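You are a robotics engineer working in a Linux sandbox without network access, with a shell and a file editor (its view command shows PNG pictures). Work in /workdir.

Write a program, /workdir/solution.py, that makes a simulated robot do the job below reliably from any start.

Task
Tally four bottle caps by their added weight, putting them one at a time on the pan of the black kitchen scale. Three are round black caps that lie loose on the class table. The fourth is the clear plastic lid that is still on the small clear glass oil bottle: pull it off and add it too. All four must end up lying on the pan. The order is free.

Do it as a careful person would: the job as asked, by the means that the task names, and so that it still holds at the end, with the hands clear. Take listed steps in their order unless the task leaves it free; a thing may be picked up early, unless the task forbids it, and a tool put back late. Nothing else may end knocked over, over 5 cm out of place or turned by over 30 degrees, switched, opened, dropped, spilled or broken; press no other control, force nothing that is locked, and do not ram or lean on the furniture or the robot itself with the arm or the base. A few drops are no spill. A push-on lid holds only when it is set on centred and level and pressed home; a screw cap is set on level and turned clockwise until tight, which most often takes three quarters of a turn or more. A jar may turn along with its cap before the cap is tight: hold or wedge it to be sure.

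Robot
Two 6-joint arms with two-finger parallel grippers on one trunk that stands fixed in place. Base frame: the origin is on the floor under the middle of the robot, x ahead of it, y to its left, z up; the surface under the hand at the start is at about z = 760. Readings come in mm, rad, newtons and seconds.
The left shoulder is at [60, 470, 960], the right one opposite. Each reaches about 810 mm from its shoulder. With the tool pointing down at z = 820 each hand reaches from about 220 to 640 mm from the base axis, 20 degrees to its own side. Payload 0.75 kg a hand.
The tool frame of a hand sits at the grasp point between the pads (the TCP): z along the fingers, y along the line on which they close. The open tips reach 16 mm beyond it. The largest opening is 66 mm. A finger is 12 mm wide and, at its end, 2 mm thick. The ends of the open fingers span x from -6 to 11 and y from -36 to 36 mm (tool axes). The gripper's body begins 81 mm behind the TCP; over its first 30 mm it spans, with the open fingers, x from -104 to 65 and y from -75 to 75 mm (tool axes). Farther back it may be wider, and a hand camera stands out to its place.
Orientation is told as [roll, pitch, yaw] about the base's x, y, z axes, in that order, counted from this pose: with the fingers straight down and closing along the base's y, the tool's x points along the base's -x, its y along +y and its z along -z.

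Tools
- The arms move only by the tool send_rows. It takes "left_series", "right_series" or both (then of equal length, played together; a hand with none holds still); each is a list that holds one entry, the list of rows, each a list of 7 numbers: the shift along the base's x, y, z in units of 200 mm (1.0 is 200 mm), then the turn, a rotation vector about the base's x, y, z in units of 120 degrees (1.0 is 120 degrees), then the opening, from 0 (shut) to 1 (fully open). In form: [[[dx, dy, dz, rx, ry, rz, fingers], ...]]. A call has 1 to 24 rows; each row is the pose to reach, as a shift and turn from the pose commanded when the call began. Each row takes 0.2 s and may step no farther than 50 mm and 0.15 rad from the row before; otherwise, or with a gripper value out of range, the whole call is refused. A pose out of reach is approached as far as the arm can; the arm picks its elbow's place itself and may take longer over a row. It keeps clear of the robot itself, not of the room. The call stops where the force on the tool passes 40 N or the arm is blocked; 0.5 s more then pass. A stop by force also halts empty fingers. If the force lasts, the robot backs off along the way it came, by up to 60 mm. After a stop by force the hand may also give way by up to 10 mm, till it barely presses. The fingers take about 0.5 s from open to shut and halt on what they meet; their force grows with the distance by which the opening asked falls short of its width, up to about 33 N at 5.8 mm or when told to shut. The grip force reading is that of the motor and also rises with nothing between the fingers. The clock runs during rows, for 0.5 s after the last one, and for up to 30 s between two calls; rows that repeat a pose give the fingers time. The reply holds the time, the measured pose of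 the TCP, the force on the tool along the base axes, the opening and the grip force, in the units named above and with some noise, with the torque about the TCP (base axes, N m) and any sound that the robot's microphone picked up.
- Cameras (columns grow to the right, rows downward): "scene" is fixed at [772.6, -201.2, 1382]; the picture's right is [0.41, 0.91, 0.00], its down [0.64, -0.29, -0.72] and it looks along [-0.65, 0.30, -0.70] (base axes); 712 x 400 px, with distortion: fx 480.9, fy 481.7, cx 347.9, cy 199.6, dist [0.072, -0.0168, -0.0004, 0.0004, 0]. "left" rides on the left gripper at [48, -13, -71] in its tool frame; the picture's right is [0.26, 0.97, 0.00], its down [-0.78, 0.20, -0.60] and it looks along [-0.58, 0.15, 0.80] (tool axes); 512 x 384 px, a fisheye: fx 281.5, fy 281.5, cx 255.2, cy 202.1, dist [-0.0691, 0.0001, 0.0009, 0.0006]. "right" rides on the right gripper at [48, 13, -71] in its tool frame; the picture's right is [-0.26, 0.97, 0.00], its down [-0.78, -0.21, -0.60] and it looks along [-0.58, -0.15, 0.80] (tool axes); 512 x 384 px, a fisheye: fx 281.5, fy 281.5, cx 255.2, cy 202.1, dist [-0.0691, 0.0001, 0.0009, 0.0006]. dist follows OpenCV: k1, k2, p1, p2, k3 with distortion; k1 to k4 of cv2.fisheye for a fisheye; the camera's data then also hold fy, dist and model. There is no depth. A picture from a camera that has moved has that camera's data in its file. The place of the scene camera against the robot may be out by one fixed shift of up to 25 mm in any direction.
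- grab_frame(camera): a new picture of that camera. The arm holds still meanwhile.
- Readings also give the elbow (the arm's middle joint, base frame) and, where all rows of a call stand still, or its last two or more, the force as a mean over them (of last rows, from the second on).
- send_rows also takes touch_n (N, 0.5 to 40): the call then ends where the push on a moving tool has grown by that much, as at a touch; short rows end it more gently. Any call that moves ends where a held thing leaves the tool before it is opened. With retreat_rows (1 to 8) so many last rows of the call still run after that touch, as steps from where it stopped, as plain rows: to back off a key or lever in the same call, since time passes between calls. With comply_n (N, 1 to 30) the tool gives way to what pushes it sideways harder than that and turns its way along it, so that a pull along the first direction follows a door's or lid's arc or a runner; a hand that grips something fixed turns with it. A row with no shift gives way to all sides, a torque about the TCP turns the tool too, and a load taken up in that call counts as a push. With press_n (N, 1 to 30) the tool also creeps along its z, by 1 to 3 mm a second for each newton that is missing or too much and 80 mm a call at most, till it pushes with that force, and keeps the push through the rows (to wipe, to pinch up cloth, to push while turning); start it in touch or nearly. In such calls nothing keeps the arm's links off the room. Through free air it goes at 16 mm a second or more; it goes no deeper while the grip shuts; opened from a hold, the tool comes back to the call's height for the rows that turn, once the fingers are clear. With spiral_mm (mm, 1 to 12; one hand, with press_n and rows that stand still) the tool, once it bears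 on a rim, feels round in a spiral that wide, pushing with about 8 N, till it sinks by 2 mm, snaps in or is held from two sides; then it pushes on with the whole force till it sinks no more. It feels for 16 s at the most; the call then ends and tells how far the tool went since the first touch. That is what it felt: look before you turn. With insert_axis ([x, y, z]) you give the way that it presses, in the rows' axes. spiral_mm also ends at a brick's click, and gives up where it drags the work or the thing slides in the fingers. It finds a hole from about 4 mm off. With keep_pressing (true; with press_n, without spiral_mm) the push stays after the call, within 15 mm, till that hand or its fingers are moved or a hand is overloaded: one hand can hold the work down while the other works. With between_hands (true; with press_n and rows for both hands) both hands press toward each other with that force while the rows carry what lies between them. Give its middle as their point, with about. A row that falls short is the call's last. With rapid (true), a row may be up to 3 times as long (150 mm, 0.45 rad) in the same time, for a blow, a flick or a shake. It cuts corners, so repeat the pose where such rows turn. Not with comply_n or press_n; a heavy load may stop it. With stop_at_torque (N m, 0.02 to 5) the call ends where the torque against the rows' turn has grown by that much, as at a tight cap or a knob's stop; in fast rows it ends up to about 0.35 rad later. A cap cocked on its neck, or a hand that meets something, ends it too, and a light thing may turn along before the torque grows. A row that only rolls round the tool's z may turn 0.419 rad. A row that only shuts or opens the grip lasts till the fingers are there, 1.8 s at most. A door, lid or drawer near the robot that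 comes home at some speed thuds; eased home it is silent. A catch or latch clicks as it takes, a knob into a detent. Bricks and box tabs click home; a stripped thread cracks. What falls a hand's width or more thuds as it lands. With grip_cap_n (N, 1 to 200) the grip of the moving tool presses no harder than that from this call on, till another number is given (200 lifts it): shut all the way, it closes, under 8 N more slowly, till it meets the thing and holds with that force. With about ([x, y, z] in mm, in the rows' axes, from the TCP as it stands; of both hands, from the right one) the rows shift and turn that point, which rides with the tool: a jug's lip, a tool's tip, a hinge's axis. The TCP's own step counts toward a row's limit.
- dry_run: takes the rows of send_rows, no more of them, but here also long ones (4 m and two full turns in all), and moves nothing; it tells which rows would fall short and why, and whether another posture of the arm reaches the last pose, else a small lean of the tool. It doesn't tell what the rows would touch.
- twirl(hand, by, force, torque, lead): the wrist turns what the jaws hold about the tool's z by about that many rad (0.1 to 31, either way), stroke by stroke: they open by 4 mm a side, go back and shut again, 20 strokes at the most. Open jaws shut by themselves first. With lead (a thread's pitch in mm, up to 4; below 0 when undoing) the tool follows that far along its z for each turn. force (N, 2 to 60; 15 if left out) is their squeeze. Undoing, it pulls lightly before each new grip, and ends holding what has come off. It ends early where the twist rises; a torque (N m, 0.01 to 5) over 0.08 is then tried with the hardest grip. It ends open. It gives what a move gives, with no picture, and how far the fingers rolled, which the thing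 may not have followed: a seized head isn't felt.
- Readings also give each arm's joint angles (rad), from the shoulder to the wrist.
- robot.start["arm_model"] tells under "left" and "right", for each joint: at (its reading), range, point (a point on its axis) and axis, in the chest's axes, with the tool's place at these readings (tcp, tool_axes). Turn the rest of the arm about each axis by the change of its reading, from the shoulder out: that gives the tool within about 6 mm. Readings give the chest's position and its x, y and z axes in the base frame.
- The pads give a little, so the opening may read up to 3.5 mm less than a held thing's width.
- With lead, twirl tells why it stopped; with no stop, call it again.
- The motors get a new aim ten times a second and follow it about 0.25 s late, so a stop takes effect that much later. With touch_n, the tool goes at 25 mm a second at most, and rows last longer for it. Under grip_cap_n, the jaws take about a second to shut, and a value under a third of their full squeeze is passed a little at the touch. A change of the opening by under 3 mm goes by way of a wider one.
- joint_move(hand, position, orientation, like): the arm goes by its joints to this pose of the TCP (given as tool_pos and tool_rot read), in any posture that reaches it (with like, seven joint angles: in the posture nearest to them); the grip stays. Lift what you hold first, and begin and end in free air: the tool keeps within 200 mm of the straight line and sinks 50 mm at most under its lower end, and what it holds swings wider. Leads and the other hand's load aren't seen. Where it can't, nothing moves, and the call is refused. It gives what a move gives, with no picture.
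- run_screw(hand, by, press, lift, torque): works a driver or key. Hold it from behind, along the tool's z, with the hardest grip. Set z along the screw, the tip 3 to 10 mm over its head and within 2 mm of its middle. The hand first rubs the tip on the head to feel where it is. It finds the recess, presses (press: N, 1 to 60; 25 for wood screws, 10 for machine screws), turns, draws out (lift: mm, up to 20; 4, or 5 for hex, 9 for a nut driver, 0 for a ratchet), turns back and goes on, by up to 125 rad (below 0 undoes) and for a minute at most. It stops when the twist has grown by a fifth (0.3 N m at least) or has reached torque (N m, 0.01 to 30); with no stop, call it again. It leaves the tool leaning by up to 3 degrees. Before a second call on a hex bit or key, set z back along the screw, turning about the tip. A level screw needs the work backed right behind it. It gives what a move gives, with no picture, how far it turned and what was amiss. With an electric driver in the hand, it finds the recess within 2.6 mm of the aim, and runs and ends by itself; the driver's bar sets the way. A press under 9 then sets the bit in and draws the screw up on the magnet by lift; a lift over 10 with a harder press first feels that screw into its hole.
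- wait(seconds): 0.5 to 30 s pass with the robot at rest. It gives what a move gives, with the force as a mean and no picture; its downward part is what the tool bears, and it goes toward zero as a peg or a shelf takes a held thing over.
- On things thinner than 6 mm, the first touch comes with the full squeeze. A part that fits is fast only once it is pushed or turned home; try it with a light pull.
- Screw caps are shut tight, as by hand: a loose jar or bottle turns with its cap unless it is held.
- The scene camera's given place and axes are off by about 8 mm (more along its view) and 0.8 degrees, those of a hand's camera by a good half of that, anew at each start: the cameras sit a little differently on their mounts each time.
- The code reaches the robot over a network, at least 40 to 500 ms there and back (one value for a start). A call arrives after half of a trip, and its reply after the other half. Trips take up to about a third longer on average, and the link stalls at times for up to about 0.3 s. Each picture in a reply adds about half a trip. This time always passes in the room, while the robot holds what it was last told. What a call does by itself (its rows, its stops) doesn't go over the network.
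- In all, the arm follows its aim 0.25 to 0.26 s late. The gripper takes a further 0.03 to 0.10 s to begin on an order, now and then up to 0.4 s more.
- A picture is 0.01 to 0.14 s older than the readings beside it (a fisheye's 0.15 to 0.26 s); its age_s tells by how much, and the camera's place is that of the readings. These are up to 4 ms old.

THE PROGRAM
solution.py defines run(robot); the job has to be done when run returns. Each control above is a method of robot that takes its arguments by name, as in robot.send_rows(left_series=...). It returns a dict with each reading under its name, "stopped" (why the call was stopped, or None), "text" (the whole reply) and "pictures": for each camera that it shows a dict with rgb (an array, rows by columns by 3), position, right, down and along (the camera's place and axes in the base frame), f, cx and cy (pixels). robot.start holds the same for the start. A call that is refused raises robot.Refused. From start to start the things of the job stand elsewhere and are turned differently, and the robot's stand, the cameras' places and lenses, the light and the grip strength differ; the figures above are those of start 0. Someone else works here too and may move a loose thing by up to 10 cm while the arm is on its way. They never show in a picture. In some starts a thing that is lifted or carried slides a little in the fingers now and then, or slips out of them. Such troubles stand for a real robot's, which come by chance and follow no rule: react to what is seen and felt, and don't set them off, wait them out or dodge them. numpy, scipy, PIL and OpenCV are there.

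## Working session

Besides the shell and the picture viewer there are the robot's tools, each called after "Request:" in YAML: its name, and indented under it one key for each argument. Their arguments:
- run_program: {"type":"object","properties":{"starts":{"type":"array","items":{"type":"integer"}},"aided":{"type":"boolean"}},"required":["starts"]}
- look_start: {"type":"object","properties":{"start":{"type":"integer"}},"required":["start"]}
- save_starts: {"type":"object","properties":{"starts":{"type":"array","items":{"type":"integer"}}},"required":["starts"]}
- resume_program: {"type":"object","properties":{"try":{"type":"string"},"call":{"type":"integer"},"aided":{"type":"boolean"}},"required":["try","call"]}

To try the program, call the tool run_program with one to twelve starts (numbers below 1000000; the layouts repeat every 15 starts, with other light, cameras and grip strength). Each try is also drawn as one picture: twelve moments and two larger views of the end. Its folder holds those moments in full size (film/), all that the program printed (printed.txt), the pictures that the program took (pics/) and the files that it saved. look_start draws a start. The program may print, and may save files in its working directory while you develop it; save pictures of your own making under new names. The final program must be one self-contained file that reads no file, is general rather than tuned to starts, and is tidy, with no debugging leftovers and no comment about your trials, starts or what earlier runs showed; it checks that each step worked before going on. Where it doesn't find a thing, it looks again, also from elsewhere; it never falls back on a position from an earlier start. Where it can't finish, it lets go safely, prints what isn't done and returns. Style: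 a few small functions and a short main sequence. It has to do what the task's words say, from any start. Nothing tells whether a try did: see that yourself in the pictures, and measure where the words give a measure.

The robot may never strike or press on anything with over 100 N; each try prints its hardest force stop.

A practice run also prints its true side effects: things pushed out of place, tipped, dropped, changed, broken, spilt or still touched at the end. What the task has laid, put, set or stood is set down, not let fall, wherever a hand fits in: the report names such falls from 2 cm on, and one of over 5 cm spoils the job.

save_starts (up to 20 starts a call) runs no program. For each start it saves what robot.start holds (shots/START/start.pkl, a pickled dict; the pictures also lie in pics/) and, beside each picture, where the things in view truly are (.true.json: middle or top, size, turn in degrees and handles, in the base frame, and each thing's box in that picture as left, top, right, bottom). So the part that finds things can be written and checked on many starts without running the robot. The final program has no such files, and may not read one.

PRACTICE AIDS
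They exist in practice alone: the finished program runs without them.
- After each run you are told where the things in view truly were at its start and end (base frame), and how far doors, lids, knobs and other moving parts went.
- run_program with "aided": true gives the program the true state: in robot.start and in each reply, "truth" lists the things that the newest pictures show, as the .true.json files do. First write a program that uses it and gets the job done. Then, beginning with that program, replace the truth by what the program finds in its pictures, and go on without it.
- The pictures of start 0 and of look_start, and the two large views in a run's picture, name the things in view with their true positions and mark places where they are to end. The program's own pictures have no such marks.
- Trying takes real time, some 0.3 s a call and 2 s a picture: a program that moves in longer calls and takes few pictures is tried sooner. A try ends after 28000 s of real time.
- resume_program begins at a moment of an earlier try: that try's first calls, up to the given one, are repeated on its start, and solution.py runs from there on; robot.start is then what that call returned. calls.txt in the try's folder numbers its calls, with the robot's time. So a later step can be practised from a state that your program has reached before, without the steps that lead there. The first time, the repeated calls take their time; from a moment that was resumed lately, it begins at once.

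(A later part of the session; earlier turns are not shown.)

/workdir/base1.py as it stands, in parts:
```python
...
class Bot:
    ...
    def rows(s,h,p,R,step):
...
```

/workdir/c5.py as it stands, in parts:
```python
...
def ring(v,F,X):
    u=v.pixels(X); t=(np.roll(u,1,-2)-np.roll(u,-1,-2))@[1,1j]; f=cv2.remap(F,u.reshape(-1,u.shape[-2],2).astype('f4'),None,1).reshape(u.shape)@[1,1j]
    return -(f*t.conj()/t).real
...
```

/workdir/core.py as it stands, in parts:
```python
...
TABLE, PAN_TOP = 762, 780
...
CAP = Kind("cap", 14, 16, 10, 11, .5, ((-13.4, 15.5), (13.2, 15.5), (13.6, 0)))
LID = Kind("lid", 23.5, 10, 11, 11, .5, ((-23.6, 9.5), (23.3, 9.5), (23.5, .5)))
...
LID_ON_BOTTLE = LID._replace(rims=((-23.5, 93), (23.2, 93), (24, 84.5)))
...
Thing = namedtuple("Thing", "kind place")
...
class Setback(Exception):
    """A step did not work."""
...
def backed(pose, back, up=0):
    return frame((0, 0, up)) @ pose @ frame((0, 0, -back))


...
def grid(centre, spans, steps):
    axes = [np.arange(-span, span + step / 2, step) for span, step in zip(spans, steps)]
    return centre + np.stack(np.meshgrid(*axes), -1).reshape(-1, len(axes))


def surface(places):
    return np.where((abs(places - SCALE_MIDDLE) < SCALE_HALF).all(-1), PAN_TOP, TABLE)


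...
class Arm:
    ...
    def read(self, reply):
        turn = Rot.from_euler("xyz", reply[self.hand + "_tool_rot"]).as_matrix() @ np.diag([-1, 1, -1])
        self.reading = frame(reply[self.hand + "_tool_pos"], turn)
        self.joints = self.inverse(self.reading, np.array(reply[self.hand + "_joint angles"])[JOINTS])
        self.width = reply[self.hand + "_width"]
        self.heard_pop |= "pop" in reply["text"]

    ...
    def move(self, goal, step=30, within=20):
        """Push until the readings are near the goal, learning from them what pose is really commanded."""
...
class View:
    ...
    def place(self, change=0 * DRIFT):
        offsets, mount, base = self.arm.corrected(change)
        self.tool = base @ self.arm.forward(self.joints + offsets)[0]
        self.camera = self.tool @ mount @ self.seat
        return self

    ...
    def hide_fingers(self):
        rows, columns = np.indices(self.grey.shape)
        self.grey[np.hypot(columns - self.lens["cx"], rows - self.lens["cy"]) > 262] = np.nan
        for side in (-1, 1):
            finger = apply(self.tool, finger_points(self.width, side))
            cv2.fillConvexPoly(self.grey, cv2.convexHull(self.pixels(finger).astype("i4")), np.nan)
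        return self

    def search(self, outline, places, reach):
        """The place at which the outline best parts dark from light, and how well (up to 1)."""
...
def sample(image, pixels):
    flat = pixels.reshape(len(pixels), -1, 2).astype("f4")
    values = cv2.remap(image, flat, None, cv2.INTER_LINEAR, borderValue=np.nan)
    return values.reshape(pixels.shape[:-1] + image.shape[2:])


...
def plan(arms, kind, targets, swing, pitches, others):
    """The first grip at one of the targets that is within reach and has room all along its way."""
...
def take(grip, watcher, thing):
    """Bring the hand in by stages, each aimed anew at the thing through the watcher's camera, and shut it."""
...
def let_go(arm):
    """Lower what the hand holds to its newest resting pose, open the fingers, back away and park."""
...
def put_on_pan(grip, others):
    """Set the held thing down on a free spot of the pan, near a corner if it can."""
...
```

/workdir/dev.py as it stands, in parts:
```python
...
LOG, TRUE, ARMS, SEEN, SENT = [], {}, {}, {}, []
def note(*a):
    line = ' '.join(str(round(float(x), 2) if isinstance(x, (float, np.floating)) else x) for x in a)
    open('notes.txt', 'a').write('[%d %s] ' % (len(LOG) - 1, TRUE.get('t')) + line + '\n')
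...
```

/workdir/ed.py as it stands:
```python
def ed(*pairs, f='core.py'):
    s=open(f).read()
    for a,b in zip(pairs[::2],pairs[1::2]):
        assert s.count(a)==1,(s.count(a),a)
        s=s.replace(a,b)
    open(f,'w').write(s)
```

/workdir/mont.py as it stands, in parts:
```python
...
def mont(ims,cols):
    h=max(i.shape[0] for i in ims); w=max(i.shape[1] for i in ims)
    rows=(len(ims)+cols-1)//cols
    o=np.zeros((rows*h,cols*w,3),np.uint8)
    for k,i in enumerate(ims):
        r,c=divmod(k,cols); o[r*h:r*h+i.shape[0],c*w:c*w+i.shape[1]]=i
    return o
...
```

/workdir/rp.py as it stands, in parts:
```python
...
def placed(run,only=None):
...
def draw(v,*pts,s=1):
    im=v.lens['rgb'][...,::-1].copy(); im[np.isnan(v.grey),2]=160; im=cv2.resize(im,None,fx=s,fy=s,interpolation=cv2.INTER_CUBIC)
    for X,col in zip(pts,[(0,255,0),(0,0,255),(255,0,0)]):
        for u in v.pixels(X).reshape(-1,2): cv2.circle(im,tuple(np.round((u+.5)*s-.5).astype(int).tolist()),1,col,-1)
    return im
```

View /workdir/v/a.png

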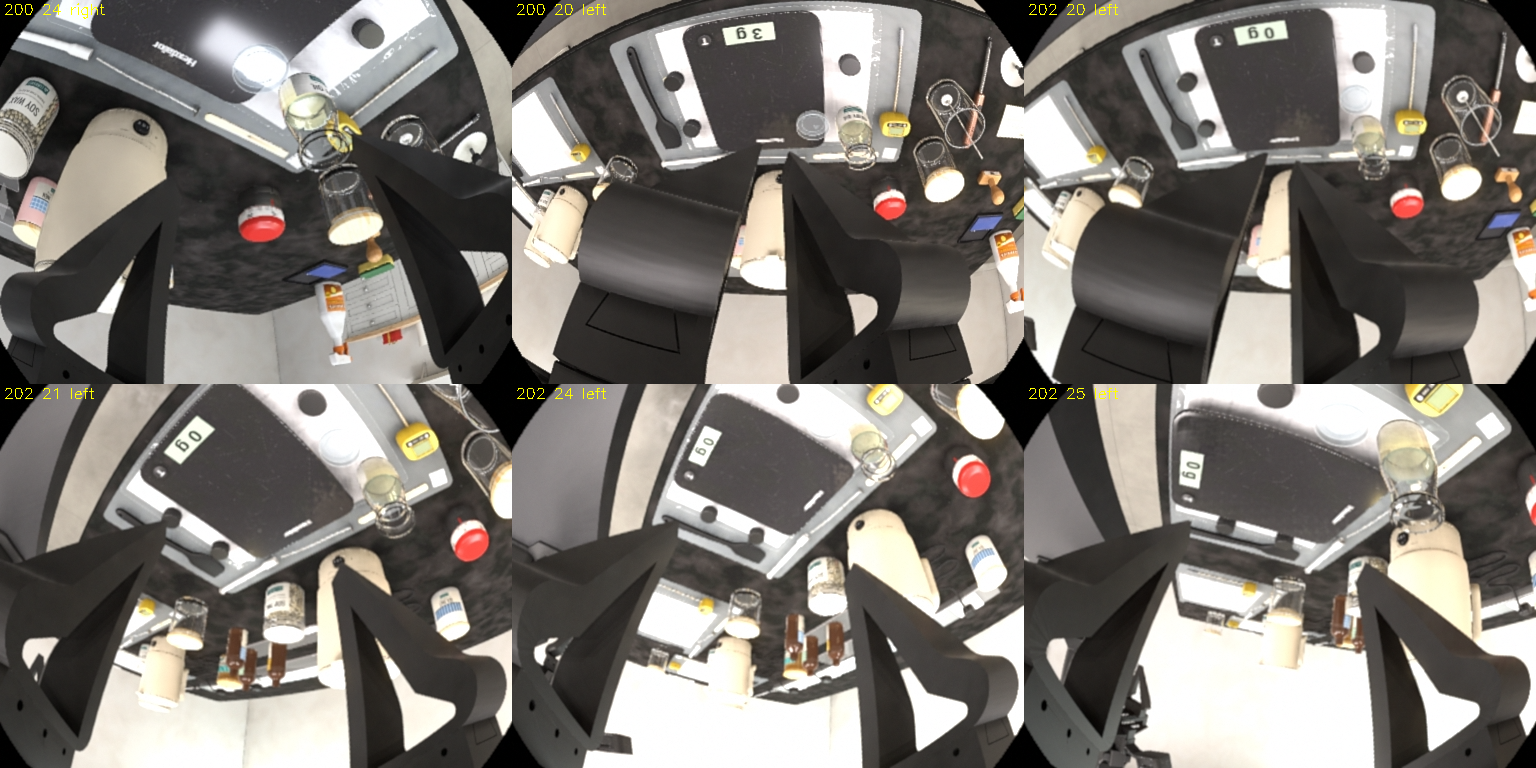

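```bash
cd /workdir && grep -c loose runs/0{09,10,11,12,13}_*/notes.txt | tr '\n' ' '; echo; grep loose runs/0{11,12,13}_*/notes.txt | head -20; grep -h "!!" runs/0{09,10,11,12,13}_*/notes.txt | grep -v pop | cut -c1-200 | head; cat runs/006_start*/printed.txt | cut -c1-200 | head -60
```

```text
runs/009_start23/notes.txt:0 runs/009_start24/notes.txt:0 runs/009_start25/notes.txt:0 runs/009_start26/notes.txt:0 runs/009_start27/notes.txt:0 runs/009_start28/notes.txt:0 runs/009_start29/notes.txt:0 runs/009_start30/notes.txt:0 runs/009_start31/notes.txt:0 runs/009_start32/notes.txt:0 runs/010_start0/notes.txt:0 runs/010_start3/notes.txt:0 runs/011_start0/notes.txt:0 runs/011_start3/notes.txt:0 runs/011_start7/notes.txt:0 runs/011_start8/notes.txt:0 runs/012_start1/notes.txt:0 runs/012_start11/notes.txt:0 runs/012_start2/notes.txt:0 runs/012_start4/notes.txt:0 runs/012_start7/notes.txt:0 runs/012_start9/notes.txt:0 runs/013_start101/notes.txt:0 runs/013_start102/notes.txt:0 runs/013_start103/notes.txt:0 runs/013_start104/notes.txt:0 runs/013_start105/notes.txt:0 runs/013_start106/notes.txt:0 runs/013_start107/notes.txt:0 runs/013_start108/notes.txt:0 
[13 45.8]   !! right None ['right hand out of reach, approached as far as the arm can: row 1 (row 1: joint 2 at its end (1 is at the shoulder); short by 10.0 mm and 0.017 rad)'] 66.0 [-13.6, -12.0, 6.
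[20 61.5]   !! right None ['right hand out of reach, approached as far as the arm can: row 1 (row 1: joint 2 at its end (1 is at the shoulder); short by 10.0 mm and 0.017 rad)'] 46.9 [17.8, 19.5, 2.4]
err [-0.7  1.3 -3.1] t 8.3 left [515.2, 227.6, 968.3] [  -1.6  -40.8 -109. ] F [0.2, 1.4, -0.4] w 66.0 0.1  
   truth [('oil bottle', [490.0, 155.0, 807.0], 0), ('plastic lid', [490.0, 155.0, 851.0], 0)]
err [-1.4 -2.4 -9.4] t 14.7 right [446.4, 60.2, 897.7] [  1.4 -54.4  65. ] F [-0.6, -1.4, -0.1] w 66.0 0.0  
   truth [('oil bottle', [490.0, 155.0, 807.0], 0), ('plastic lid', [490.0, 155.0, 851.0], 0)]
err [-1.5 -1.5 -1.3] t 18.6 right [463.3, 98.4, 847.1] [  0.  -54.8  65.7] F [-0.8, 0.0, 1.2] w 66.0 0.0  
   truth [('oil bottle', [490.0, 155.0, 807.0], 0), ('plastic lid', [490.0, 155.0, 851.0], 0)]
err [-0.2 -0.6 -1.1] t 21.8 right [476.5, 125.3, 827.3] [  0.4 -54.7  65. ] F [-7.9, -9.1, 3.4] w 66.0 0.0  
   truth [('oil bottle', [490.0, 155.0, 807.0], 0), ('plastic lid', [490.0, 155.0, 851.0], 0)]
err [-2.1 -2.8  1.4] t 24.5 right [486.5, 149.2, 809.7] [ -0.4 -55.2  66. ] F [-0.8, -1.1, 3.9] w 66.0 0.0  
   truth [('oil bottle', [490.0, 155.0, 807.0], 0), ('plastic lid', [490.0, 155.0, 851.0], 0)]
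grip t 27.4 right [485.9, 149.8, 808.8] [ -0.1 -55.4  65.8] F [-16.7, -17.0, 7.1] w 47.6 33.3  
   truth [('oil bottle', [493.0, 154.0, 807.0], 0), ('plastic lid', [493.0, 154.0, 851.0], 0)]
err [-1.1 -0.1 -0.6] t 30.9 left [508.2, 208.1, 917.8] [  -0.2  -40.  -110. ] F [6.5, -2.7, 0.4] w 66.0 0.0  
    []
   truth [('oil bottle', [493.0, 154.0, 807.0], 0), ('plastic lid', [493.0, 154.0, 851.0], 0)]
err [-1.7  0.9 -0.5] t 34.2 left [498.9, 184.9, 887.3] [  -0.2  -39.9 -110. ] F [-2.4, 0.7, -0.8] w 66.0 0.1  
    []
   truth [('oil bottle', [493.0, 154.0, 807.0], 0), ('plastic lid', [493.0, 154.0, 851.0], 0)]
err [-1.   0.5 -0.7] t 37.4 left [490.8, 160.3, 856.4] [ 1.000e-01 -4.000e+01 -1.101e+02] F [-3.5, 0.9, 0.2] w 66.0 0.0  
    []
   truth [('oil bottle', [493.0, 154.0, 807.0], 0), ('plastic lid', [493.0, 154.0, 851.0], 0)]
grip t 40.3 left [491.9, 160.1, 856.9] [   0.3  -40.1 -110. ] F [-8.3, 2.2, -0.7] w 45.4 33.2  
   truth [('oil bottle', [490.0, 156.0, 807.0], 0), ('plastic lid', [490.0, 156.0, 851.0], 0)]
 t 43.7 left [490.5, 161.4, 856.9] [  -0.5  -39.9 -109.6] F [-11.4, 3.8, -6.2] w 45.4 32.8  
 t 43.7 right [481.7, 153.2, 808.6] [  0.6 -55.5  65.5] F [-1.3, 0.5, 4.3] w 47.6 32.6  
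    []
   truth [('oil bottle', [488.0, 157.0, 807.0], 0), ('plastic lid', [488.0, 157.0, 851.0], 0)]
 t 46.4 left [489.5, 161.6, 859.8] [  -1.7  -39.9 -108.8] F [-1.7, -0.3, -6.4] w 45.4 33.0  
 t 46.4 right [481.2, 153.7, 808.4] [  0.6 -55.5  65.6] F [-1.4, 0.3, 3.8] w 47.6 33.2  
    ['heard: pop']
   truth [('oil bottle', [488.0, 157.0, 807.0], 0), ('plastic lid', [487.0, 157.0, 854.0], 1)]
 t 48.9 left [489.2, 161.4, 863.2] [  -2.4  -39.9 -108. ] F [-2.9, 0.6, -9.9] w 45.4 33.2  
 t 48.9 right [481.3, 153.7, 808.4] [  0.5 -55.5  65.7] F [-1.3, -0.1, 3.2] w 47.6 33.3  
    []
   truth [('oil bottle', [488.0, 157.0, 807.0], 0), ('plastic lid', [487.0, 157.0, 857.0], 2)]
 t 51.6 left [489.3, 161.2, 873.0] [  -2.4  -40.  -108.3] F [-3.8, 0.9, -8.7] w 45.4 33.5  
 t 51.6 right [481.4, 153.6, 808.4] [  0.5 -55.5  65.7] F [-1.5, 0.6, 4.2] w 47.6 32.9  
    []
   truth [('oil bottle', [488.0, 157.0, 807.0], 0), ('plastic lid', [487.0, 157.0, 867.0], 2)]
 t 54.2 left [490.7, 160.5, 881.3] [  -2.2  -40.  -108.3] F [-1.1, -0.5, -8.2] w 45.4 33.1  
 t 54.2 right [481.5, 153.5, 808.4] [  0.5 -55.5  65.7] F [-1.5, 0.0, 4.2] w 47.6 32.8  
    []
   truth [('oil bottle', [488.0, 157.0, 807.0], 0), ('plastic lid', [489.0, 156.0, 876.0], 1)]
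 t 57.0 left [490.3, 160.6, 888.6] [  -2.4  -40.  -108.2] F [-4.4, 0.3, -8.5] w 45.4 33.1  
 t 57.0 right [481.7, 153.4, 808.4] [  0.5 -55.5  65.6] F [-1.1, -0.2, 3.4] w 47.6 32.9  
    []
   truth [('oil bottle', [488.0, 157.0, 807.0], 0), ('plastic lid', [488.0, 156.0, 883.0], 2)]
   truth [('oil bottle', [488.0, 157.0, 807.0], 0), ('plastic lid', [489.0, 156.0, 883.0], 2)]
err [ 3.  -0.6 11.7] t 60.6 left [505.8, 189.4, 917.1] [   1.9  -40.2 -111.4] F [12.4, -4.2, -1.6] w 45.4 32.2  
grip t 62.3 right [483.7, 151.1, 806.7] [ -0.4 -55.1  66.1] F [6.3, 6.2, 1.7] w 65.8 0.1  
   truth [('oil bottle', [489.0, 157.0, 807.0], 0), ('plastic lid', [504.0, 185.0, 911.0], 2)]
err [  0.8  -3.9 -16.6] t 66.6 right [458.8, 81.0, 843.3] [  1.  -53.4  64.4] F [6.9, 7.4, -8.2] w 65.8 0.0  
   truth [('oil bottle', [489.0, 156.0, 807.0], 0), ('plastic lid', [504.0, 185.0, 911.0], 2)]
err [ 0.5  5.  24.9] t 73.2 right [300.5, -245.0, 1004.9] [ -0.5 -11.6  30.4] F [1.6, 2.8, -1.1] w 65.8 0.1  
err [ 0.2  1.  -0.3] t 77.0 left [425.0, 5.8, 894.7] [   0.7  -39.1 -110.7] F [1.2, 0.6, -0.1] w 45.4 32.8  
   truth [('oil bottle', [489.0, 156.0, 807.0], 0), ('plastic lid', [423.0, 2.0, 888.0], 1)]
err [-2.9  0.8  4.1] t 81.5 left [421.9, 5.6, 802.2] [   0.5  -40.1 -110.3] F [-7.4, 4.9, 0.8] w 45.4 32.8  
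   truth [('oil bottle', [489.0, 156.0, 807.0], 0), ('plastic lid', [420.0, 2.0, 796.0], 1)]
grip t 83.9 left [422.1, 5.7, 802.2] [   0.6  -40.  -110.4] F [-9.2, 6.8, 1.5] w 66.1 0.1  
    []
```

```bash
cd /workdir && grep -hE " w 4[5-9]\.[0-9] ([0-9]|1[0-9]|2[0-5])\." runs/00[2-8]*/printed.txt | cut -c1-160 | head; grep -il slip runs/*/printed.txt runs/*/calls.txt runs/*/notes.txt | head; python - <<'E'
import pickle,glob,numpy as np
for d in sorted(glob.glob('runs/01[1-3]*')):
    try: S=pickle.load(open(d+'/sent.pkl','rb'))
    except: continue
    g=[(r[h+'_grasp_force'],r[h+'_width']) for h,rows,r in S if rows[-1][6]==0]
    g=np.array(g); print(d[5:],len(g),g[:,0].min(),g[:,0].max(),end=' | ')
E
```

```text
 t 27.0 left [400.1, 149.1, 807.3] [-0.1  0.  -0.2] F [5.8, -4.3, 4.5] w 46.1 0.0 None
 t 42.4 left [439.6, 110.0, 893.0] [  -1.6  -39.6 -109.1] F [-3.3, 1.4, -9.4] w 46.3 0.6  
012_start1 19 32.4 33.3 | 012_start11 24 32.1 33.7 | 012_start2 20 26.6 27.7 | 012_start4 23 32.3 33.5 | 012_start7 21 32.3 33.6 | 012_start9 21 28.6 29.6 | 013_start101 18 20.0 21.4 | 013_start102 18 27.3 28.7 | 013_start103 18 32.5 33.5 | 013_start104 18 20.4 21.5 | 013_start105 18 21.2 22.8 | 013_start106 18 22.4 23.8 | 013_start107 18 20.8 21.6 | 013_start108 18 26.4 27.9 | 
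```

```bash
cd /workdir && grep -B5 -A12 "w 46.3 0.6" runs/006_start6/printed.txt | cut -c1-170; for d in runs/01[1-3]*; do python - $d <<'E'
import sys,re,numpy as np
t=open(sys.argv[1]+'/notes.txt').read().split('\n'); out=[]; tgt=None
for l in t:
    m=re.search(r'plan \w+ (cap|lid) \[(.*?)\]',l)
    if m and float(m[2].split()[2]) in (792,793): tgt=(m[1],np.array(m[2].split()[:2],float))
    if 'SURVEY' in l and tgt:
        P=[np.array(x.split(),float) for x in re.findall(tgt[0]+r' \[(.*?)\]',l)]
        out.append('%s %.0f'%(tgt[0],min(np.linalg.norm(p-tgt[1]) for p in P))); tgt=None
print(sys.argv[1][5:],*out)
E
done
```

```text
   truth [('oil bottle', [433.0, 106.0, 808.0], 0), ('plastic lid', [438.0, 102.0, 868.0], 1)]
 t 40.7 left [438.4, 110.3, 884.4] [  -1.6  -39.6 -109.1] F [-3.2, 0.9, -8.7] w 45.5 29.4  
 t 40.7 right [440.6, 101.7, 810.0] [ -0.2 -55.4  76.7] F [0.9, 0.2, -0.7] w 46.7 30.3  
    []
   truth [('oil bottle', [433.0, 106.0, 808.0], 0), ('plastic lid', [438.0, 101.0, 877.0], 1)]
 t 42.4 left [439.6, 110.0, 893.0] [  -1.6  -39.6 -109.1] F [-3.3, 1.4, -9.4] w 46.3 0.6  
 t 42.4 right [440.4, 101.7, 809.7] [ -0.1 -55.4  76.7] F [0.0, -0.5, -0.5] w 46.7 29.8  
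    []
   truth [('oil bottle', [433.0, 106.0, 808.0], 0), ('plastic lid', [439.0, 101.0, 886.0], 1)]
   truth [('oil bottle', [433.0, 106.0, 808.0], 0), ('plastic lid', [439.0, 101.0, 886.0], 1)]
err [ 3.7 -0.9 10.5] t 44.5 left [456.5, 139.1, 915.9] [   1.5  -40.3 -111.2] F [11.8, -5.2, 1.1] w 45.4 30.1  
grip t 46.0 right [440.2, 101.5, 809.2] [ -0.1 -55.3  76.7] F [-3.9, -4.1, 0.7] w 65.6 0.2  
   truth [('oil bottle', [433.0, 106.0, 807.0], 0), ('plastic lid', [456.0, 130.0, 908.0], 2)]
err [ 0.9  2.3 -2.6] t 49.3 right [423.0, 32.4, 857.3] [  0.6 -55.   75.9] F [8.0, 7.5, -5.2] w 65.6 0.2  
   truth [('oil bottle', [433.0, 106.0, 807.0], 0), ('plastic lid', [456.0, 130.0, 908.0], 2)]
err [ 0.3  1.5 16.1] t 54.2 right [300.3, -248.5, 996.1] [ -0.9 -10.7  30.8] F [0.3, 1.7, 1.0] w 65.6 0.1  
err [-1.2  2.3 -1.2] t 57.7 left [373.6, -42.9, 893.8] [   0.2  -39.4 -110. ] F [-6.2, 7.5, -2.2] w 45.4 29.6  
   truth [('oil bottle', [433.0, 106.0, 807.0], 0), ('plastic lid', [372.0, -53.0, 887.0], 1)]
011_start0 lid 3 cap 1 cap 1 cap 1
011_start3 lid 1 cap 1 cap 1 cap 2
011_start7 lid 3 cap 116 cap 1 cap 4 cap 1
011_start8 lid 1 cap 1 cap 1 cap 4
012_start1 lid 1 cap 3 cap 3 cap 1
012_start11 lid 4 cap 5 cap 3 cap 1
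012_start2 lid 1 cap 1 cap 1 cap 1
012_start4 lid 1 cap 4 cap 1 cap 3
012_start7 lid 1 cap 1 cap 1 cap 1
012_start9 lid 1 cap 3 cap 3 cap 1
013_start101 lid 5 cap 3 cap 1 cap 1
013_start102 lid 5 cap 3 cap 1 cap 1
013_start103 lid 4 cap 5 cap 1 cap 1
013_start104 lid 3 cap 1 cap 1 cap 3
013_start105 lid 2 cap 1 cap 6 cap 3
013_start106 lid 2 cap 1 cap 1 cap 1
013_start107 lid 4 cap 3 cap 1 cap 3
013_start108 lid 2 cap 6 cap 1 cap 4
```

```bash
cd /workdir && cat > d1.py <<'E'
from rp import *
places = grid(0, (190, 240), (2, 2))
def mk(mode):
    def field(v):
        g=v.grey
        if mode[0]=='log': ch=[np.log(g)]; eps=mode[1]**2
        elif mode[0]=='lin': ch=[g]; eps=mode[1]**2
        elif mode[0]=='rgb':
            c=cv2.GaussianBlur(v.lens['rgb'].astype('f4'),(0,0),.8); ch=[c[...,k]+0*g for k in range(3)]; eps=3*mode[1]**2
        elif mode[0]=='red':
            c=cv2.GaussianBlur(v.lens['rgb'].astype('f4'),(0,0),.8); ch=[c[...,0]+0*g]; eps=mode[1]**2
        G=[np.gradient(c) for c in ch]
        d=np.nan_to_num(sum((r+1j*dn)**2 for dn,r in G)*(1/(sum(r*r+dn*dn for dn,r in G)+eps)))
        return cv2.GaussianBlur(np.dstack([d.real,d.imag]).astype('f4'),(0,0),.9)
    return field
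def geom(self,kind,places):
    radii, heights = np.transpose(kind.rims)[..., None]
    spokes= np.r_[0, np.exp(1j * np.linspace(-1.6, 1.6, 15))]; out=[]
    for part in np.array_split(places[:, None, None], len(places) // 4000 + 1):
        facing = np.exp(1j * np.angle((self.camera[:2, 3] - part) @ [1, 1j]))
        rims = part @ [1, 1j] + facing * radii * spokes
        out.append(self.pixels(np.stack(np.broadcast_arrays(rims.real, rims.imag, surface(part) + heights), -1)).astype('f4'))
    return out
def like(field,G):
    scores=[]
    for pixels in G:
        rim, chord = pixels[..., 2:-1, :], pixels[..., 3:, :] - pixels[..., 1:-2, :]
        edge = np.sqrt(np.nan_to_num(sample(field, rim)) @ [1, -1j])
        along, across = ((edge * (way @ [1, 1j])).real for way in (chord, rim - pixels[..., :1, :]))
        match = abs(edge) ** 2 / (1 + (9 * along / (across + 1e-9)) ** 4)
        scores.append(np.sqrt(match.mean(2)).mean(1) ** 2)
    return np.concatenate(scores)
if __name__=='__main__':
  V=[v.hide_fingers() for i,v,T in placed('runs/014_start202',range(20,28))]; true=np.array([13,110])
  G=[geom(v,LID,places) for v in V]
  for mode in (('log',.01),('lin',.6),('lin',.3),('rgb',.6),('rgb',.3),('red',.6)):
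    S=[]
    for v,g in zip(V,G):
        c=like(mk(mode)(v),g).reshape(241,-1); S.append(np.maximum(c,.95*cv2.dilate(c,None)).ravel())
    S=np.array(S); m=np.sort(S,0)[-2:].mean(0); near=norm(places-true,axis=1)<5; far=(norm(places-true,axis=1)>30)&(norm(places-[67,126],axis=1)>44)
    print(mode,S[:,near].max(1),'true %.2f'%m[near].max(),'false %.2f'%m[far].max(),places[far][m[far].argmax()])
  ims=[]
  for v in V:
    u=v.pixels(np.r_[true,767.]).astype(int); im=cv2.copyMakeBorder(v.lens['rgb'][...,::-1],60,60,60,60,0)[u[1]+20:u[1]+100,u[0]+20:u[0]+100]
    ims.append(cv2.resize(im,(280,280),interpolation=cv2.INTER_CUBIC))
  cv2.imwrite('v/a.png',mont(ims,4))
E
python d1.py
```

```text
('log', 0.01) [0.31 0.22 0.35 0.22 0.04 0.15 0.24 0.14] true 0.32 false 0.36 [ 46. 186.]
('lin', 0.6) [0.36 0.34 0.39 0.26 0.06 0.25 0.31 0.16] true 0.37 false 0.39 [ 46. 186.]
('lin', 0.3) [0.37 0.37 0.4  0.28 0.09 0.28 0.31 0.17] true 0.38 false 0.39 [-42. 114.]
('rgb', 0.6) [0.38 0.35 0.41 0.27 0.07 0.27 0.31 0.16] true 0.38 false 0.53 [ 54. 196.]
('rgb', 0.3) [0.38 0.38 0.41 0.28 0.1  0.31 0.32 0.16] true 0.39 false 0.53 [ 54. 196.]
('red', 0.6) [0.37 0.33 0.4  0.26 0.07 0.3  0.31 0.15] true 0.38 false 0.48 [ 58. 196.]
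```

View /workdir/v/a.png

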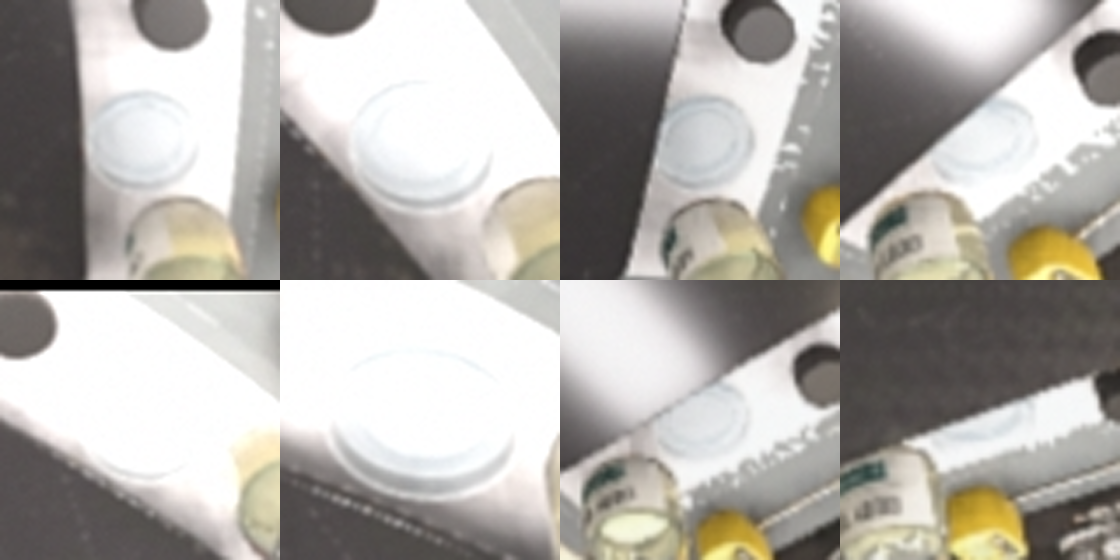

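```bash
cd /workdir && cat > d2.py <<'E'
from d1 import *
V=[v.hide_fingers() for i,v,T in placed('runs/014_start202',(20,21,22,25))]; true=np.array([13,110.])
ims=[]
for v in V:
    F=mk(('lin',.5))(v); P=grid(true,(4,4),(.5,.5))
    s=like(F,geom(v,LID,P)); p=P[s.argmax()]
    print(p,s.max(),[round(float(like(F,geom(v,LID._replace(rims=(r,)),p[None]))[0]),2) for r in LID.rims],
      'far',np.array([like(F,geom(v,LID._replace(rims=((-r,9.5),)),true[None]))[0] for r in range(19,27)]),
      'foot',np.array([like(F,geom(v,LID._replace(rims=((r,.5),)),true[None]))[0] for r in range(19,27)]))
    a=np.linspace(0,6.28,24); ring=lambda z:np.c_[true[0]+23.5*np.cos(a),true[1]+23.5*np.sin(a),0*a+z]
    u=v.pixels(np.r_[true,767.]).astype(int)*4
    im=cv2.copyMakeBorder(draw(v,ring(762.5),ring(771.5),s=4),160,160,160,160,0)[u[1]:u[1]+320,u[0]:u[0]+320]; ims.append(im)
    z=F@[1,1j]; h=cv2.cvtColor(np.dstack([(np.angle(z)+np.pi)/np.pi*89.9,0*abs(z)+255,abs(z)*255]).astype('u1'),cv2.COLOR_HSV2BGR)
    ims.append(cv2.copyMakeBorder(cv2.resize(h,None,fx=4,fy=4),160,160,160,160,0)[u[1]:u[1]+320,u[0]:u[0]+320])
cv2.imwrite('v/a.png',mont(ims,4))
E
python d2.py
```

```text
[ 12.5 109. ] 0.3884669739012466 [0.41, 0.28, 0.49] far [0.35 0.25 0.25 0.28 0.36 0.4  0.35 0.26] foot [0.17 0.28 0.42 0.45 0.48 0.46 0.39 0.3 ]
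[ 14.  109.5] 0.3567742445221275 [0.5, 0.26, 0.34] far [0.55 0.48 0.43 0.44 0.5  0.5  0.41 0.3 ] foot [0.31 0.29 0.27 0.29 0.29 0.19 0.08 0.03]
[ 12. 110.] 0.39320929237365 [0.47, 0.39, 0.33] far [0.36 0.37 0.4  0.42 0.45 0.49 0.47 0.42] foot [0.34 0.39 0.37 0.37 0.36 0.31 0.21 0.14]
[ 12.  109.5] 0.2630396711545134 [0.58, 0.14, 0.16] far [0.4  0.43 0.43 0.48 0.58 0.5  0.42 0.25] foot [0.22 0.25 0.31 0.31 0.19 0.06 0.01 0.  ]
```

View /workdir/v/a.png

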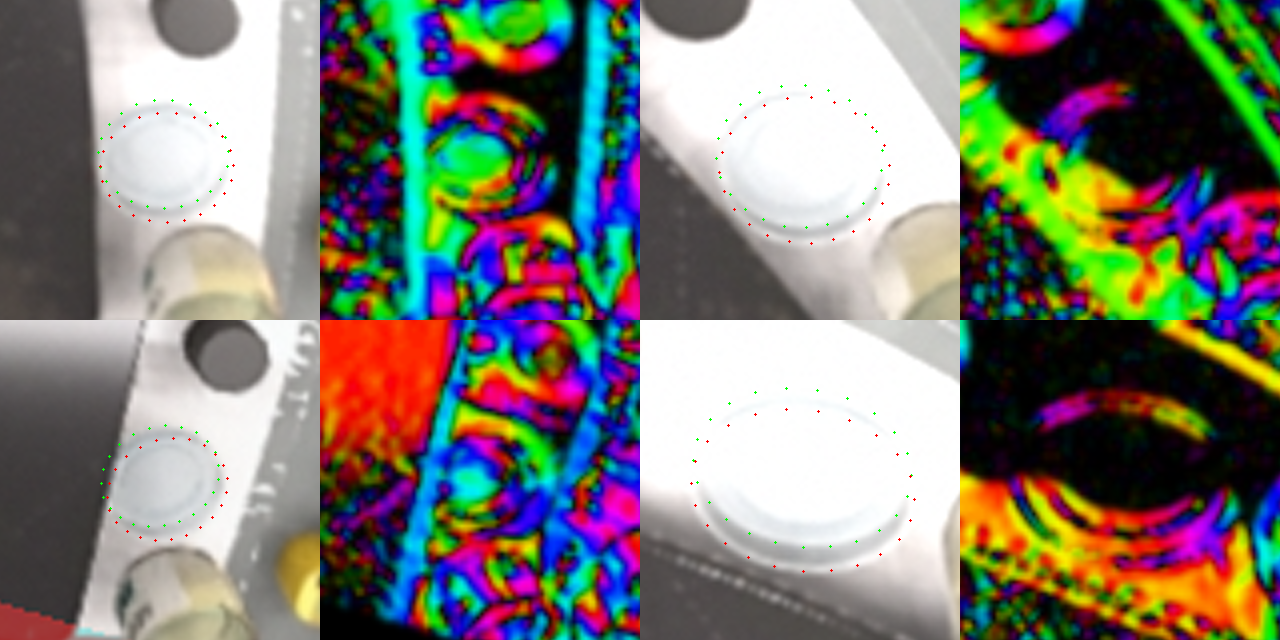

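```bash
cd /workdir && cp core.py core_v2.py && python - <<'E'
from ed import ed
ed('''        if height > 12:
            arm.move(backed(rest, 0, height), 20, 8)
        arm.move(rest, 6, 8)
''','''        if height > 12:
            arm.move(backed(rest, 0, height), 20, 8)
        if arm.width > 8:
            arm.move(rest, 6, 8)
''',
'''def pick_up(arms, thing, others):
    """Lift a loose cap or lid just high enough to pass over what lies on the pan."""
    floor = surface(thing.place)
    grip = plan(arms, thing.kind, [(*thing.place, floor + thing.kind.grip_height)], 0, (70, 60, 50), others)
''','''def pick_up(arms, thing, others, pitches):
    """Lift a loose cap or lid just high enough to pass over what lies on the pan."""
    floor = surface(thing.place)
    grip = plan(arms, thing.kind, [(*thing.place, floor + thing.kind.grip_height)], 0, pitches, others)
''',
'''def weigh(arms, thing, things):
    """Put the thing on the pan; of the bottle, its lid."""
''','''def weigh(arms, thing, things, tries):
    """Put the thing on the pan, at another pitch with each try; of the bottle, its lid."""
''',
'''        put_on_pan(pick_up(arms, thing, others), others)


def next_thing(things, setbacks):
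    """What to handle next: the lid first, but something else after three setbacks in a row."""
''','''        put_on_pan(pick_up(arms, thing, others, np.roll((70, 60, 50), tries)), others)


def next_thing(things, tried):
    """What to handle next and how often it was tried: the lid first, but something else after three tries."""
''',
'''    return waiting[setbacks // 3 % len(waiting)]
''','''    tries = [sum(norm(place - thing.place) < 15 for place in tried) for thing in waiting]
    return min(zip(waiting, tries), key=lambda choice: choice[1] // 3)
''',
'weighed, setbacks = [], 0','weighed, tried = [], []',
'''            weigh(arms, next_thing(things, setbacks), things)
            setbacks = 0
''','''            thing, tries = next_thing(things, tried)
            tried.append(thing.place)
            weigh(arms, thing, things, tries)
''',
'''            setbacks += 1
''','')
E
cat > odd.py <<'E'


ODD = [[(-110, 150), (-130, -130), (120, -130), (100, 130)],
       [(-20, 168), (-60, -205), (118, -70), None],
       [(-60, 215), (-10, -104), (50, -205), (-10, 135)],
       [(-5, 122), (-150, -95), (110, -180), None]]
_next = next_thing
def next_thing(things, tried):
    if 'odd' in TRUE: return _next(things, tried)
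    arms = sys._getframe(1).f_locals['arms']; P = TRUE['kitchen scale pan'][0]['top']
    TRUE['odd'] = odd = ODD[{(398, -20): 0, (398, -70): 1, (448, 30): 2, (448, -20): 3, (398, 30): 1}[round(P[0]), round(P[1])]]
    for home, to in zip([(-48, 120), (-48, -120), (42, -120), (50, 125)], odd):
        if to is None: continue
        t = min(things, key=lambda t: norm(t.place - home)); others = [o for o in things if o is not t]
        A = sorted(arms, key=lambda arm: -arm.side * t.place[1]); note('ODD', home, to)
        try:
            if t.kind is CAP:
                g = pick_up(A, t, others, (70, 60, 50)); z = TABLE + 11
            else:
                z = TABLE + 89; g = plan(A, LID, [(*t.place, z)], 40, [50], others); take(g, g.arm, Thing(LID_ON_BOTTLE, t.place)); g.arm.move(backed(g.arm.pose, 0, 15), 5, 8)
            g.arm.resting_poses.append(plan([g.arm], g.kind, [(*to, z)], g.swing, [g.pitch], others).pose)
            things = others + [Thing(t.kind, np.array(to, float))]
        except Setback: pass
        for a in A: let_go(a)
    raise Setback('prelude over')
E
cat core.py dev.py odd.py > solution.py && python -c "import solution"
```

```text
(no output)
```

Request:
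run_program:
  starts: [210,217,214,218]
  aided: true

```text
start 210: the program ran to its end; ended at 512 s after 251 calls; force stops 0; side effects: oil was pushed out of place; picture: runs/015_start210/film.png
truly, at the start (base frame, mm): bottle cap middle [350.0, 100.0, 770.0], turned -90.0 degrees; kitchen scale pan top [398.0, -20.0, 780.0], turned -90.0 degrees; bottle cap middle [350.0, -140.0, 770.0], turned -90.0 degrees; bottle cap middle [440.0, -140.0, 770.0], turned -90.0 degrees; oil bottle middle [440.0, 105.0, 807.0], turned -90.0 degrees; kitchen scale tare button middle [294.0, -75.0, 781.0], slid to -0.0 (shut 0.0, open 2.0); plastic lid middle [440.0, 105.0, 851.0], turned -90.0 degrees; kitchen scale middle [380.0, -20.0, 771.0], turned -90.0 degrees; candle wick middle [395.0, 258.0, 833.0], turned -90.0 degrees; laminated menu middle [382.0, -10.0, 761.0], turned -91.0 degrees; spatula middle [378.0, -187.0, 765.0], turned -1.0 degrees; work mat middle [400.0, -16.0, 760.0], turned -90.0 degrees; wicked jar middle [395.0, 258.0, 800.0], turned -90.0 degrees; probe cap middle [303.0, 170.0, 765.0], turned -89.0 degrees; wooden lid middle [510.0, 260.0, 839.0], turned -90.0 degrees; melter lid middle [600.0, -14.0, 938.0], turned 174.0 degrees
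truly, at the end (base frame, mm): bottle cap middle [439.0, 21.0, 788.0], turned -88.0 degrees; kitchen scale pan top [398.0, -20.0, 780.0], turned -90.0 degrees; bottle cap middle [359.0, -63.0, 788.0], turned -83.0 degrees; bottle cap middle [440.0, -62.0, 788.0], turned -84.0 degrees; oil bottle middle [495.0, 114.0, 807.0], turned -87.0 degrees; candle wick middle [395.0, 258.0, 833.0], turned -90.0 degrees; wicked jar middle [395.0, 258.0, 800.0], turned -90.0 degrees; probe cap middle [303.0, 170.0, 764.0], turned -89.0 degrees; candle snuffer middle [305.0, 400.0, 776.0], turned -90.0 degrees; probe cap middle [305.0, -408.0, 765.0], turned -92.0 degrees; spatula middle [378.0, -187.0, 765.0], turned -1.0 degrees; arc lighter middle [379.0, 324.0, 767.0], turned -87.0 degrees; kitchen scale tare button middle [294.0, -75.0, 781.0], slid to -0.0 (shut 0.0, open 2.0); wooden lid middle [510.0, 260.0, 839.0], turned -90.0 degrees; thermometer middle [377.0, 172.0, 774.0], turned -89.0 degrees; wooden lid middle [518.0, -333.0, 839.0], turned -90.0 degrees
truly, parts that move: kitchen scale tare button slides from 0 (shut) to 2 (open) mm: -0 at the start, -0 to -0 on the way, -0 at the end; power button slides from 0 (shut) to 1 (open) mm: -0 at the start, -0 to -0 on the way, -0 at the end; unit button slides from 0 (shut) to 1 (open) mm: -0 at the start, -0 to -0 on the way, -0 at the end; lighter button slides from 0 (shut) to 1 (open) mm: -0 at the start, -0 to -0 on the way, -0 at the end; melter heat switch turns from 0 (shut) to 14 (open) degrees: -0 at the start, -0 to -0 on the way, -0 at the end; dial turns from 0 (shut) to 355 (open) degrees: 0 at the start, 0 to 0 on the way, 0 at the end
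Setback: prelude over.
Done: the three caps and the lid lie on the pan.

start 217: the program ran to its end; ended at 424 s after 228 calls; force stops 0; side effects: none; picture: runs/015_start217/film.png
truly, at the start (base frame, mm): bottle cap middle [350.0, 50.0, 770.0], turned -90.0 degrees; kitchen scale pan top [398.0, -70.0, 780.0], turned -90.0 degrees; bottle cap middle [350.0, -190.0, 770.0], turned -90.0 degrees; bottle cap middle [440.0, -190.0, 770.0], turned -90.0 degrees; oil bottle middle [463.0, 55.0, 807.0], turned 8.0 degrees; plastic lid middle [463.0, 55.0, 851.0], turned 8.0 degrees; spatula middle [378.0, -237.0, 765.0], turned -1.0 degrees; wooden lid middle [518.0, -383.0, 839.0], turned -90.0 degrees; screw lid middle [597.0, -195.0, 840.0], turned -95.0 degrees; melter lid middle [600.0, -64.0, 938.0], turned 174.0 degrees; kitchen scale tare button middle [294.0, -125.0, 781.0], slid to -0.0 (shut 0.0, open 2.0); wick tube middle [514.0, -211.0, 767.0], turned 2.0 degrees; probe cap middle [303.0, 121.0, 765.0], turned -89.0 degrees; candle wick middle [395.0, 208.0, 833.0], turned -90.0 degrees; kitchen scale middle [380.0, -70.0, 771.0], turned -90.0 degrees; candle jar middle [518.0, -383.0, 800.0], turned -90.0 degrees
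truly, at the end (base frame, mm): bottle cap middle [423.0, -31.0, 788.0], turned -55.0 degrees; kitchen scale pan top [398.0, -70.0, 780.0], turned -90.0 degrees; bottle cap middle [360.0, -111.0, 788.0], turned -104.0 degrees; bottle cap middle [440.0, -112.0, 788.0], turned -83.0 degrees; oil bottle middle [463.0, 54.0, 807.0], turned 7.0 degrees; candle wick middle [395.0, 208.0, 833.0], turned -90.0 degrees; candle snuffer middle [305.0, 350.0, 776.0], turned -90.0 degrees; kitchen scale tare button middle [294.0, -125.0, 781.0], slid to -0.0 (shut 0.0, open 2.0); wicked jar middle [395.0, 208.0, 800.0], turned -90.0 degrees; lighter button middle [395.0, 275.0, 775.0], slid to -0.0 (shut 0.0, open 1.0); spatula middle [378.0, -237.0, 765.0], turned -1.0 degrees; probe cap middle [303.0, 125.0, 764.0], turned -91.0 degrees; arc lighter middle [379.0, 274.0, 767.0], turned -87.0 degrees; probe cap middle [305.0, -458.0, 765.0], turned -92.0 degrees; wooden lid middle [510.0, 210.0, 839.0], turned -90.0 degrees; unit button middle [436.0, 135.0, 787.0], slid to -0.0 (shut 0.0, open 1.0)
truly, parts that move: kitchen scale tare button slides from 0 (shut) to 2 (open) mm: -0 at the start, -0 to -0 on the way, -0 at the end; lighter button slides from 0 (shut) to 1 (open) mm: -0 at the start, -0 to -0 on the way, -0 at the end; unit button slides from 0 (shut) to 1 (open) mm: -0 at the start, -0 to -0 on the way, -0 at the end; power button slides from 0 (shut) to 1 (open) mm: -0 at the start, -0 to -0 on the way, -0 at the end; melter heat switch turns from 0 (shut) to 14 (open) degrees: -0 at the start, -0 to -0 on the way, -0 at the end; dial turns from 0 (shut) to 355 (open) degrees: 0 at the start, 0 to 0 on the way, 0 at the end
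Setback: prelude over.
Done: the three caps and the lid lie on the pan.

start 214: the program ran to its end; ended at 570 s after 249 calls; force stops 0; side effects: oil was pushed out of place; picture: runs/015_start214/film.png
truly, at the start (base frame, mm): bottle cap middle [400.0, 150.0, 770.0], turned -90.0 degrees; kitchen scale pan top [448.0, 30.0, 780.0], turned -90.0 degrees; bottle cap middle [400.0, -90.0, 770.0], turned -90.0 degrees; bottle cap middle [490.0, -90.0, 770.0], turned -90.0 degrees; oil bottle middle [490.0, 155.0, 807.0], turned -90.0 degrees; plastic lid middle [490.0, 155.0, 851.0], turned -90.0 degrees; candle wick middle [445.0, 308.0, 833.0], turned -90.0 degrees; probe cap middle [353.0, 220.0, 765.0], turned -89.0 degrees; wicked jar middle [445.0, 308.0, 800.0], turned -90.0 degrees; kitchen scale tare button middle [344.0, -25.0, 781.0], slid to -0.0 (shut 0.0, open 2.0); thermometer middle [427.0, 222.0, 774.0], turned -89.0 degrees; wooden lid middle [560.0, 310.0, 839.0], turned -90.0 degrees; kitchen scale middle [430.0, 30.0, 771.0], turned -90.0 degrees; laminated menu middle [432.0, 40.0, 761.0], turned -91.0 degrees; arc lighter middle [429.0, 374.0, 767.0], turned -87.0 degrees; candle jar middle [560.0, 310.0, 800.0], turned -90.0 degrees
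truly, at the end (base frame, mm): bottle cap middle [410.0, 70.0, 788.0], turned -35.0 degrees; kitchen scale pan top [448.0, 30.0, 780.0], turned -90.0 degrees; bottle cap middle [489.0, -11.0, 788.0], turned -71.0 degrees; bottle cap middle [493.0, 30.0, 788.0], turned -72.0 degrees; oil bottle middle [438.0, 164.0, 807.0], turned -92.0 degrees; probe cap middle [353.0, 220.0, 764.0], turned -89.0 degrees; candle wick middle [445.0, 308.0, 833.0], turned -90.0 degrees; probe cap middle [355.0, -358.0, 765.0], turned -92.0 degrees; wicked jar middle [445.0, 308.0, 800.0], turned -90.0 degrees; candle snuffer middle [355.0, 450.0, 776.0], turned -90.0 degrees; lighter button middle [445.0, 375.0, 775.0], slid to -0.0 (shut 0.0, open 1.0); spatula middle [428.0, -137.0, 765.0], turned -1.0 degrees; thermometer middle [427.0, 222.0, 774.0], turned -89.0 degrees; arc lighter middle [429.0, 374.0, 767.0], turned -87.0 degrees; kitchen scale tare button middle [344.0, -25.0, 781.0], slid to -0.0 (shut 0.0, open 2.0); thermometer middle [429.0, -360.0, 774.0], turned -92.0 degrees
truly, parts that move: kitchen scale tare button slides from 0 (shut) to 2 (open) mm: -0 at the start, -0 to -0 on the way, -0 at the end; power button slides from 0 (shut) to 1 (open) mm: -0 at the start, -0 to -0 on the way, -0 at the end; unit button slides from 0 (shut) to 1 (open) mm: -0 at the start, -0 to -0 on the way, -0 at the end; lighter button slides from 0 (shut) to 1 (open) mm: -0 at the start, -0 to -0 on the way, -0 at the end; melter heat switch turns from 0 (shut) to 14 (open) degrees: -0 at the start, -0 to -0 on the way, -0 at the end
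Setback: prelude over.
Done: the three caps and the lid lie on the pan.

start 218: the program ran to its end; ended at 952 s after 460 calls; force stops 0; side effects: none; picture: runs/015_start218/film.png
truly, at the start (base frame, mm): bottle cap middle [400.0, 100.0, 770.0], turned -90.0 degrees; kitchen scale pan top [448.0, -20.0, 780.0], turned -90.0 degrees; bottle cap middle [400.0, -140.0, 770.0], turned -90.0 degrees; bottle cap middle [490.0, -140.0, 770.0], turned -90.0 degrees; oil bottle middle [493.0, 108.0, 807.0], turned 87.0 degrees; plastic lid middle [493.0, 108.0, 851.0], turned 87.0 degrees; probe cap middle [353.0, 170.0, 765.0], turned -89.0 degrees; candle wick middle [445.0, 258.0, 833.0], turned -90.0 degrees; wicked jar middle [445.0, 258.0, 800.0], turned -90.0 degrees; thermometer middle [427.0, 172.0, 774.0], turned -89.0 degrees; kitchen scale middle [430.0, -20.0, 771.0], turned -90.0 degrees; laminated menu middle [432.0, -10.0, 761.0], turned -91.0 degrees; kitchen scale tare button middle [344.0, -75.0, 781.0], slid to -0.0 (shut 0.0, open 2.0); work mat middle [450.0, -16.0, 760.0], turned -90.0 degrees; wooden lid middle [560.0, 260.0, 839.0], turned -90.0 degrees; spatula middle [428.0, -187.0, 765.0], turned -1.0 degrees
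truly, at the end (base frame, mm): bottle cap middle [407.0, 22.0, 788.0], turned -55.0 degrees; kitchen scale pan top [448.0, -20.0, 780.0], turned -90.0 degrees; bottle cap middle [297.0, -114.0, 768.0], turned -77.0 degrees; bottle cap middle [552.0, -202.0, 773.0], turned -101.0 degrees; oil bottle middle [493.0, 109.0, 807.0], turned 87.0 degrees; candle wick middle [445.0, 258.0, 833.0], turned -90.0 degrees; probe cap middle [353.0, 170.0, 765.0], turned -89.0 degrees; candle snuffer middle [355.0, 400.0, 776.0], turned -90.0 degrees; wicked jar middle [445.0, 258.0, 800.0], turned -90.0 degrees; probe cap middle [355.0, -408.0, 765.0], turned -92.0 degrees; kitchen scale tare button middle [344.0, -75.0, 781.0], slid to -0.0 (shut 0.0, open 2.0); spatula middle [429.0, -187.0, 765.0], turned -1.0 degrees; arc lighter middle [429.0, 324.0, 767.0], turned -87.0 degrees; unit button middle [486.0, 184.0, 787.0], slid to -0.0 (shut 0.0, open 1.0); power button middle [487.0, 161.0, 787.0], slid to -0.0 (shut 0.0, open 1.0); thermometer middle [427.0, 172.0, 774.0], turned -89.0 degrees
truly, parts that move: kitchen scale tare button slides from 0 (shut) to 2 (open) mm: -0 at the start, -0 to -0 on the way, -0 at the end; lighter button slides from 0 (shut) to 1 (open) mm: -0 at the start, -0 to -0 on the way, -0 at the end; power button slides from 0 (shut) to 1 (open) mm: -0 at the start, -0 to -0 on the way, -0 at the end; unit button slides from 0 (shut) to 1 (open) mm: -0 at the start, -0 to -0 on the way, -0 at the end; melter heat switch turns from 0 (shut) to 14 (open) degrees: -0 at the start, -0 to -0 on the way, -0 at the end; melter handle turns from 0 (shut) to 132 (open) degrees: 0 at the start, 0 to 0 on the way, 0 at the end; dial turns from 0 (shut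) to 355 (open) degrees: 0 at the start, 0 to 0 on the way, 0 at the end
Setback: prelude over.
Setback: not all things are in sight.
Setback: not all things are in sight.
Setback: not all things are in sight.
Setback: not all things are in sight.
Setback: not all things are in sight.
Setback: not all things are in sight.
Setback: not all things are in sight.
Setback: not all things are in sight.
Setback: not all things are in sight.
Setback: not all things are in sight.
Setback: not all things are in sight.
Setback: not all things are in sight.
Not done: 2 cap(s) and 0 lid not seen on the pan.
```

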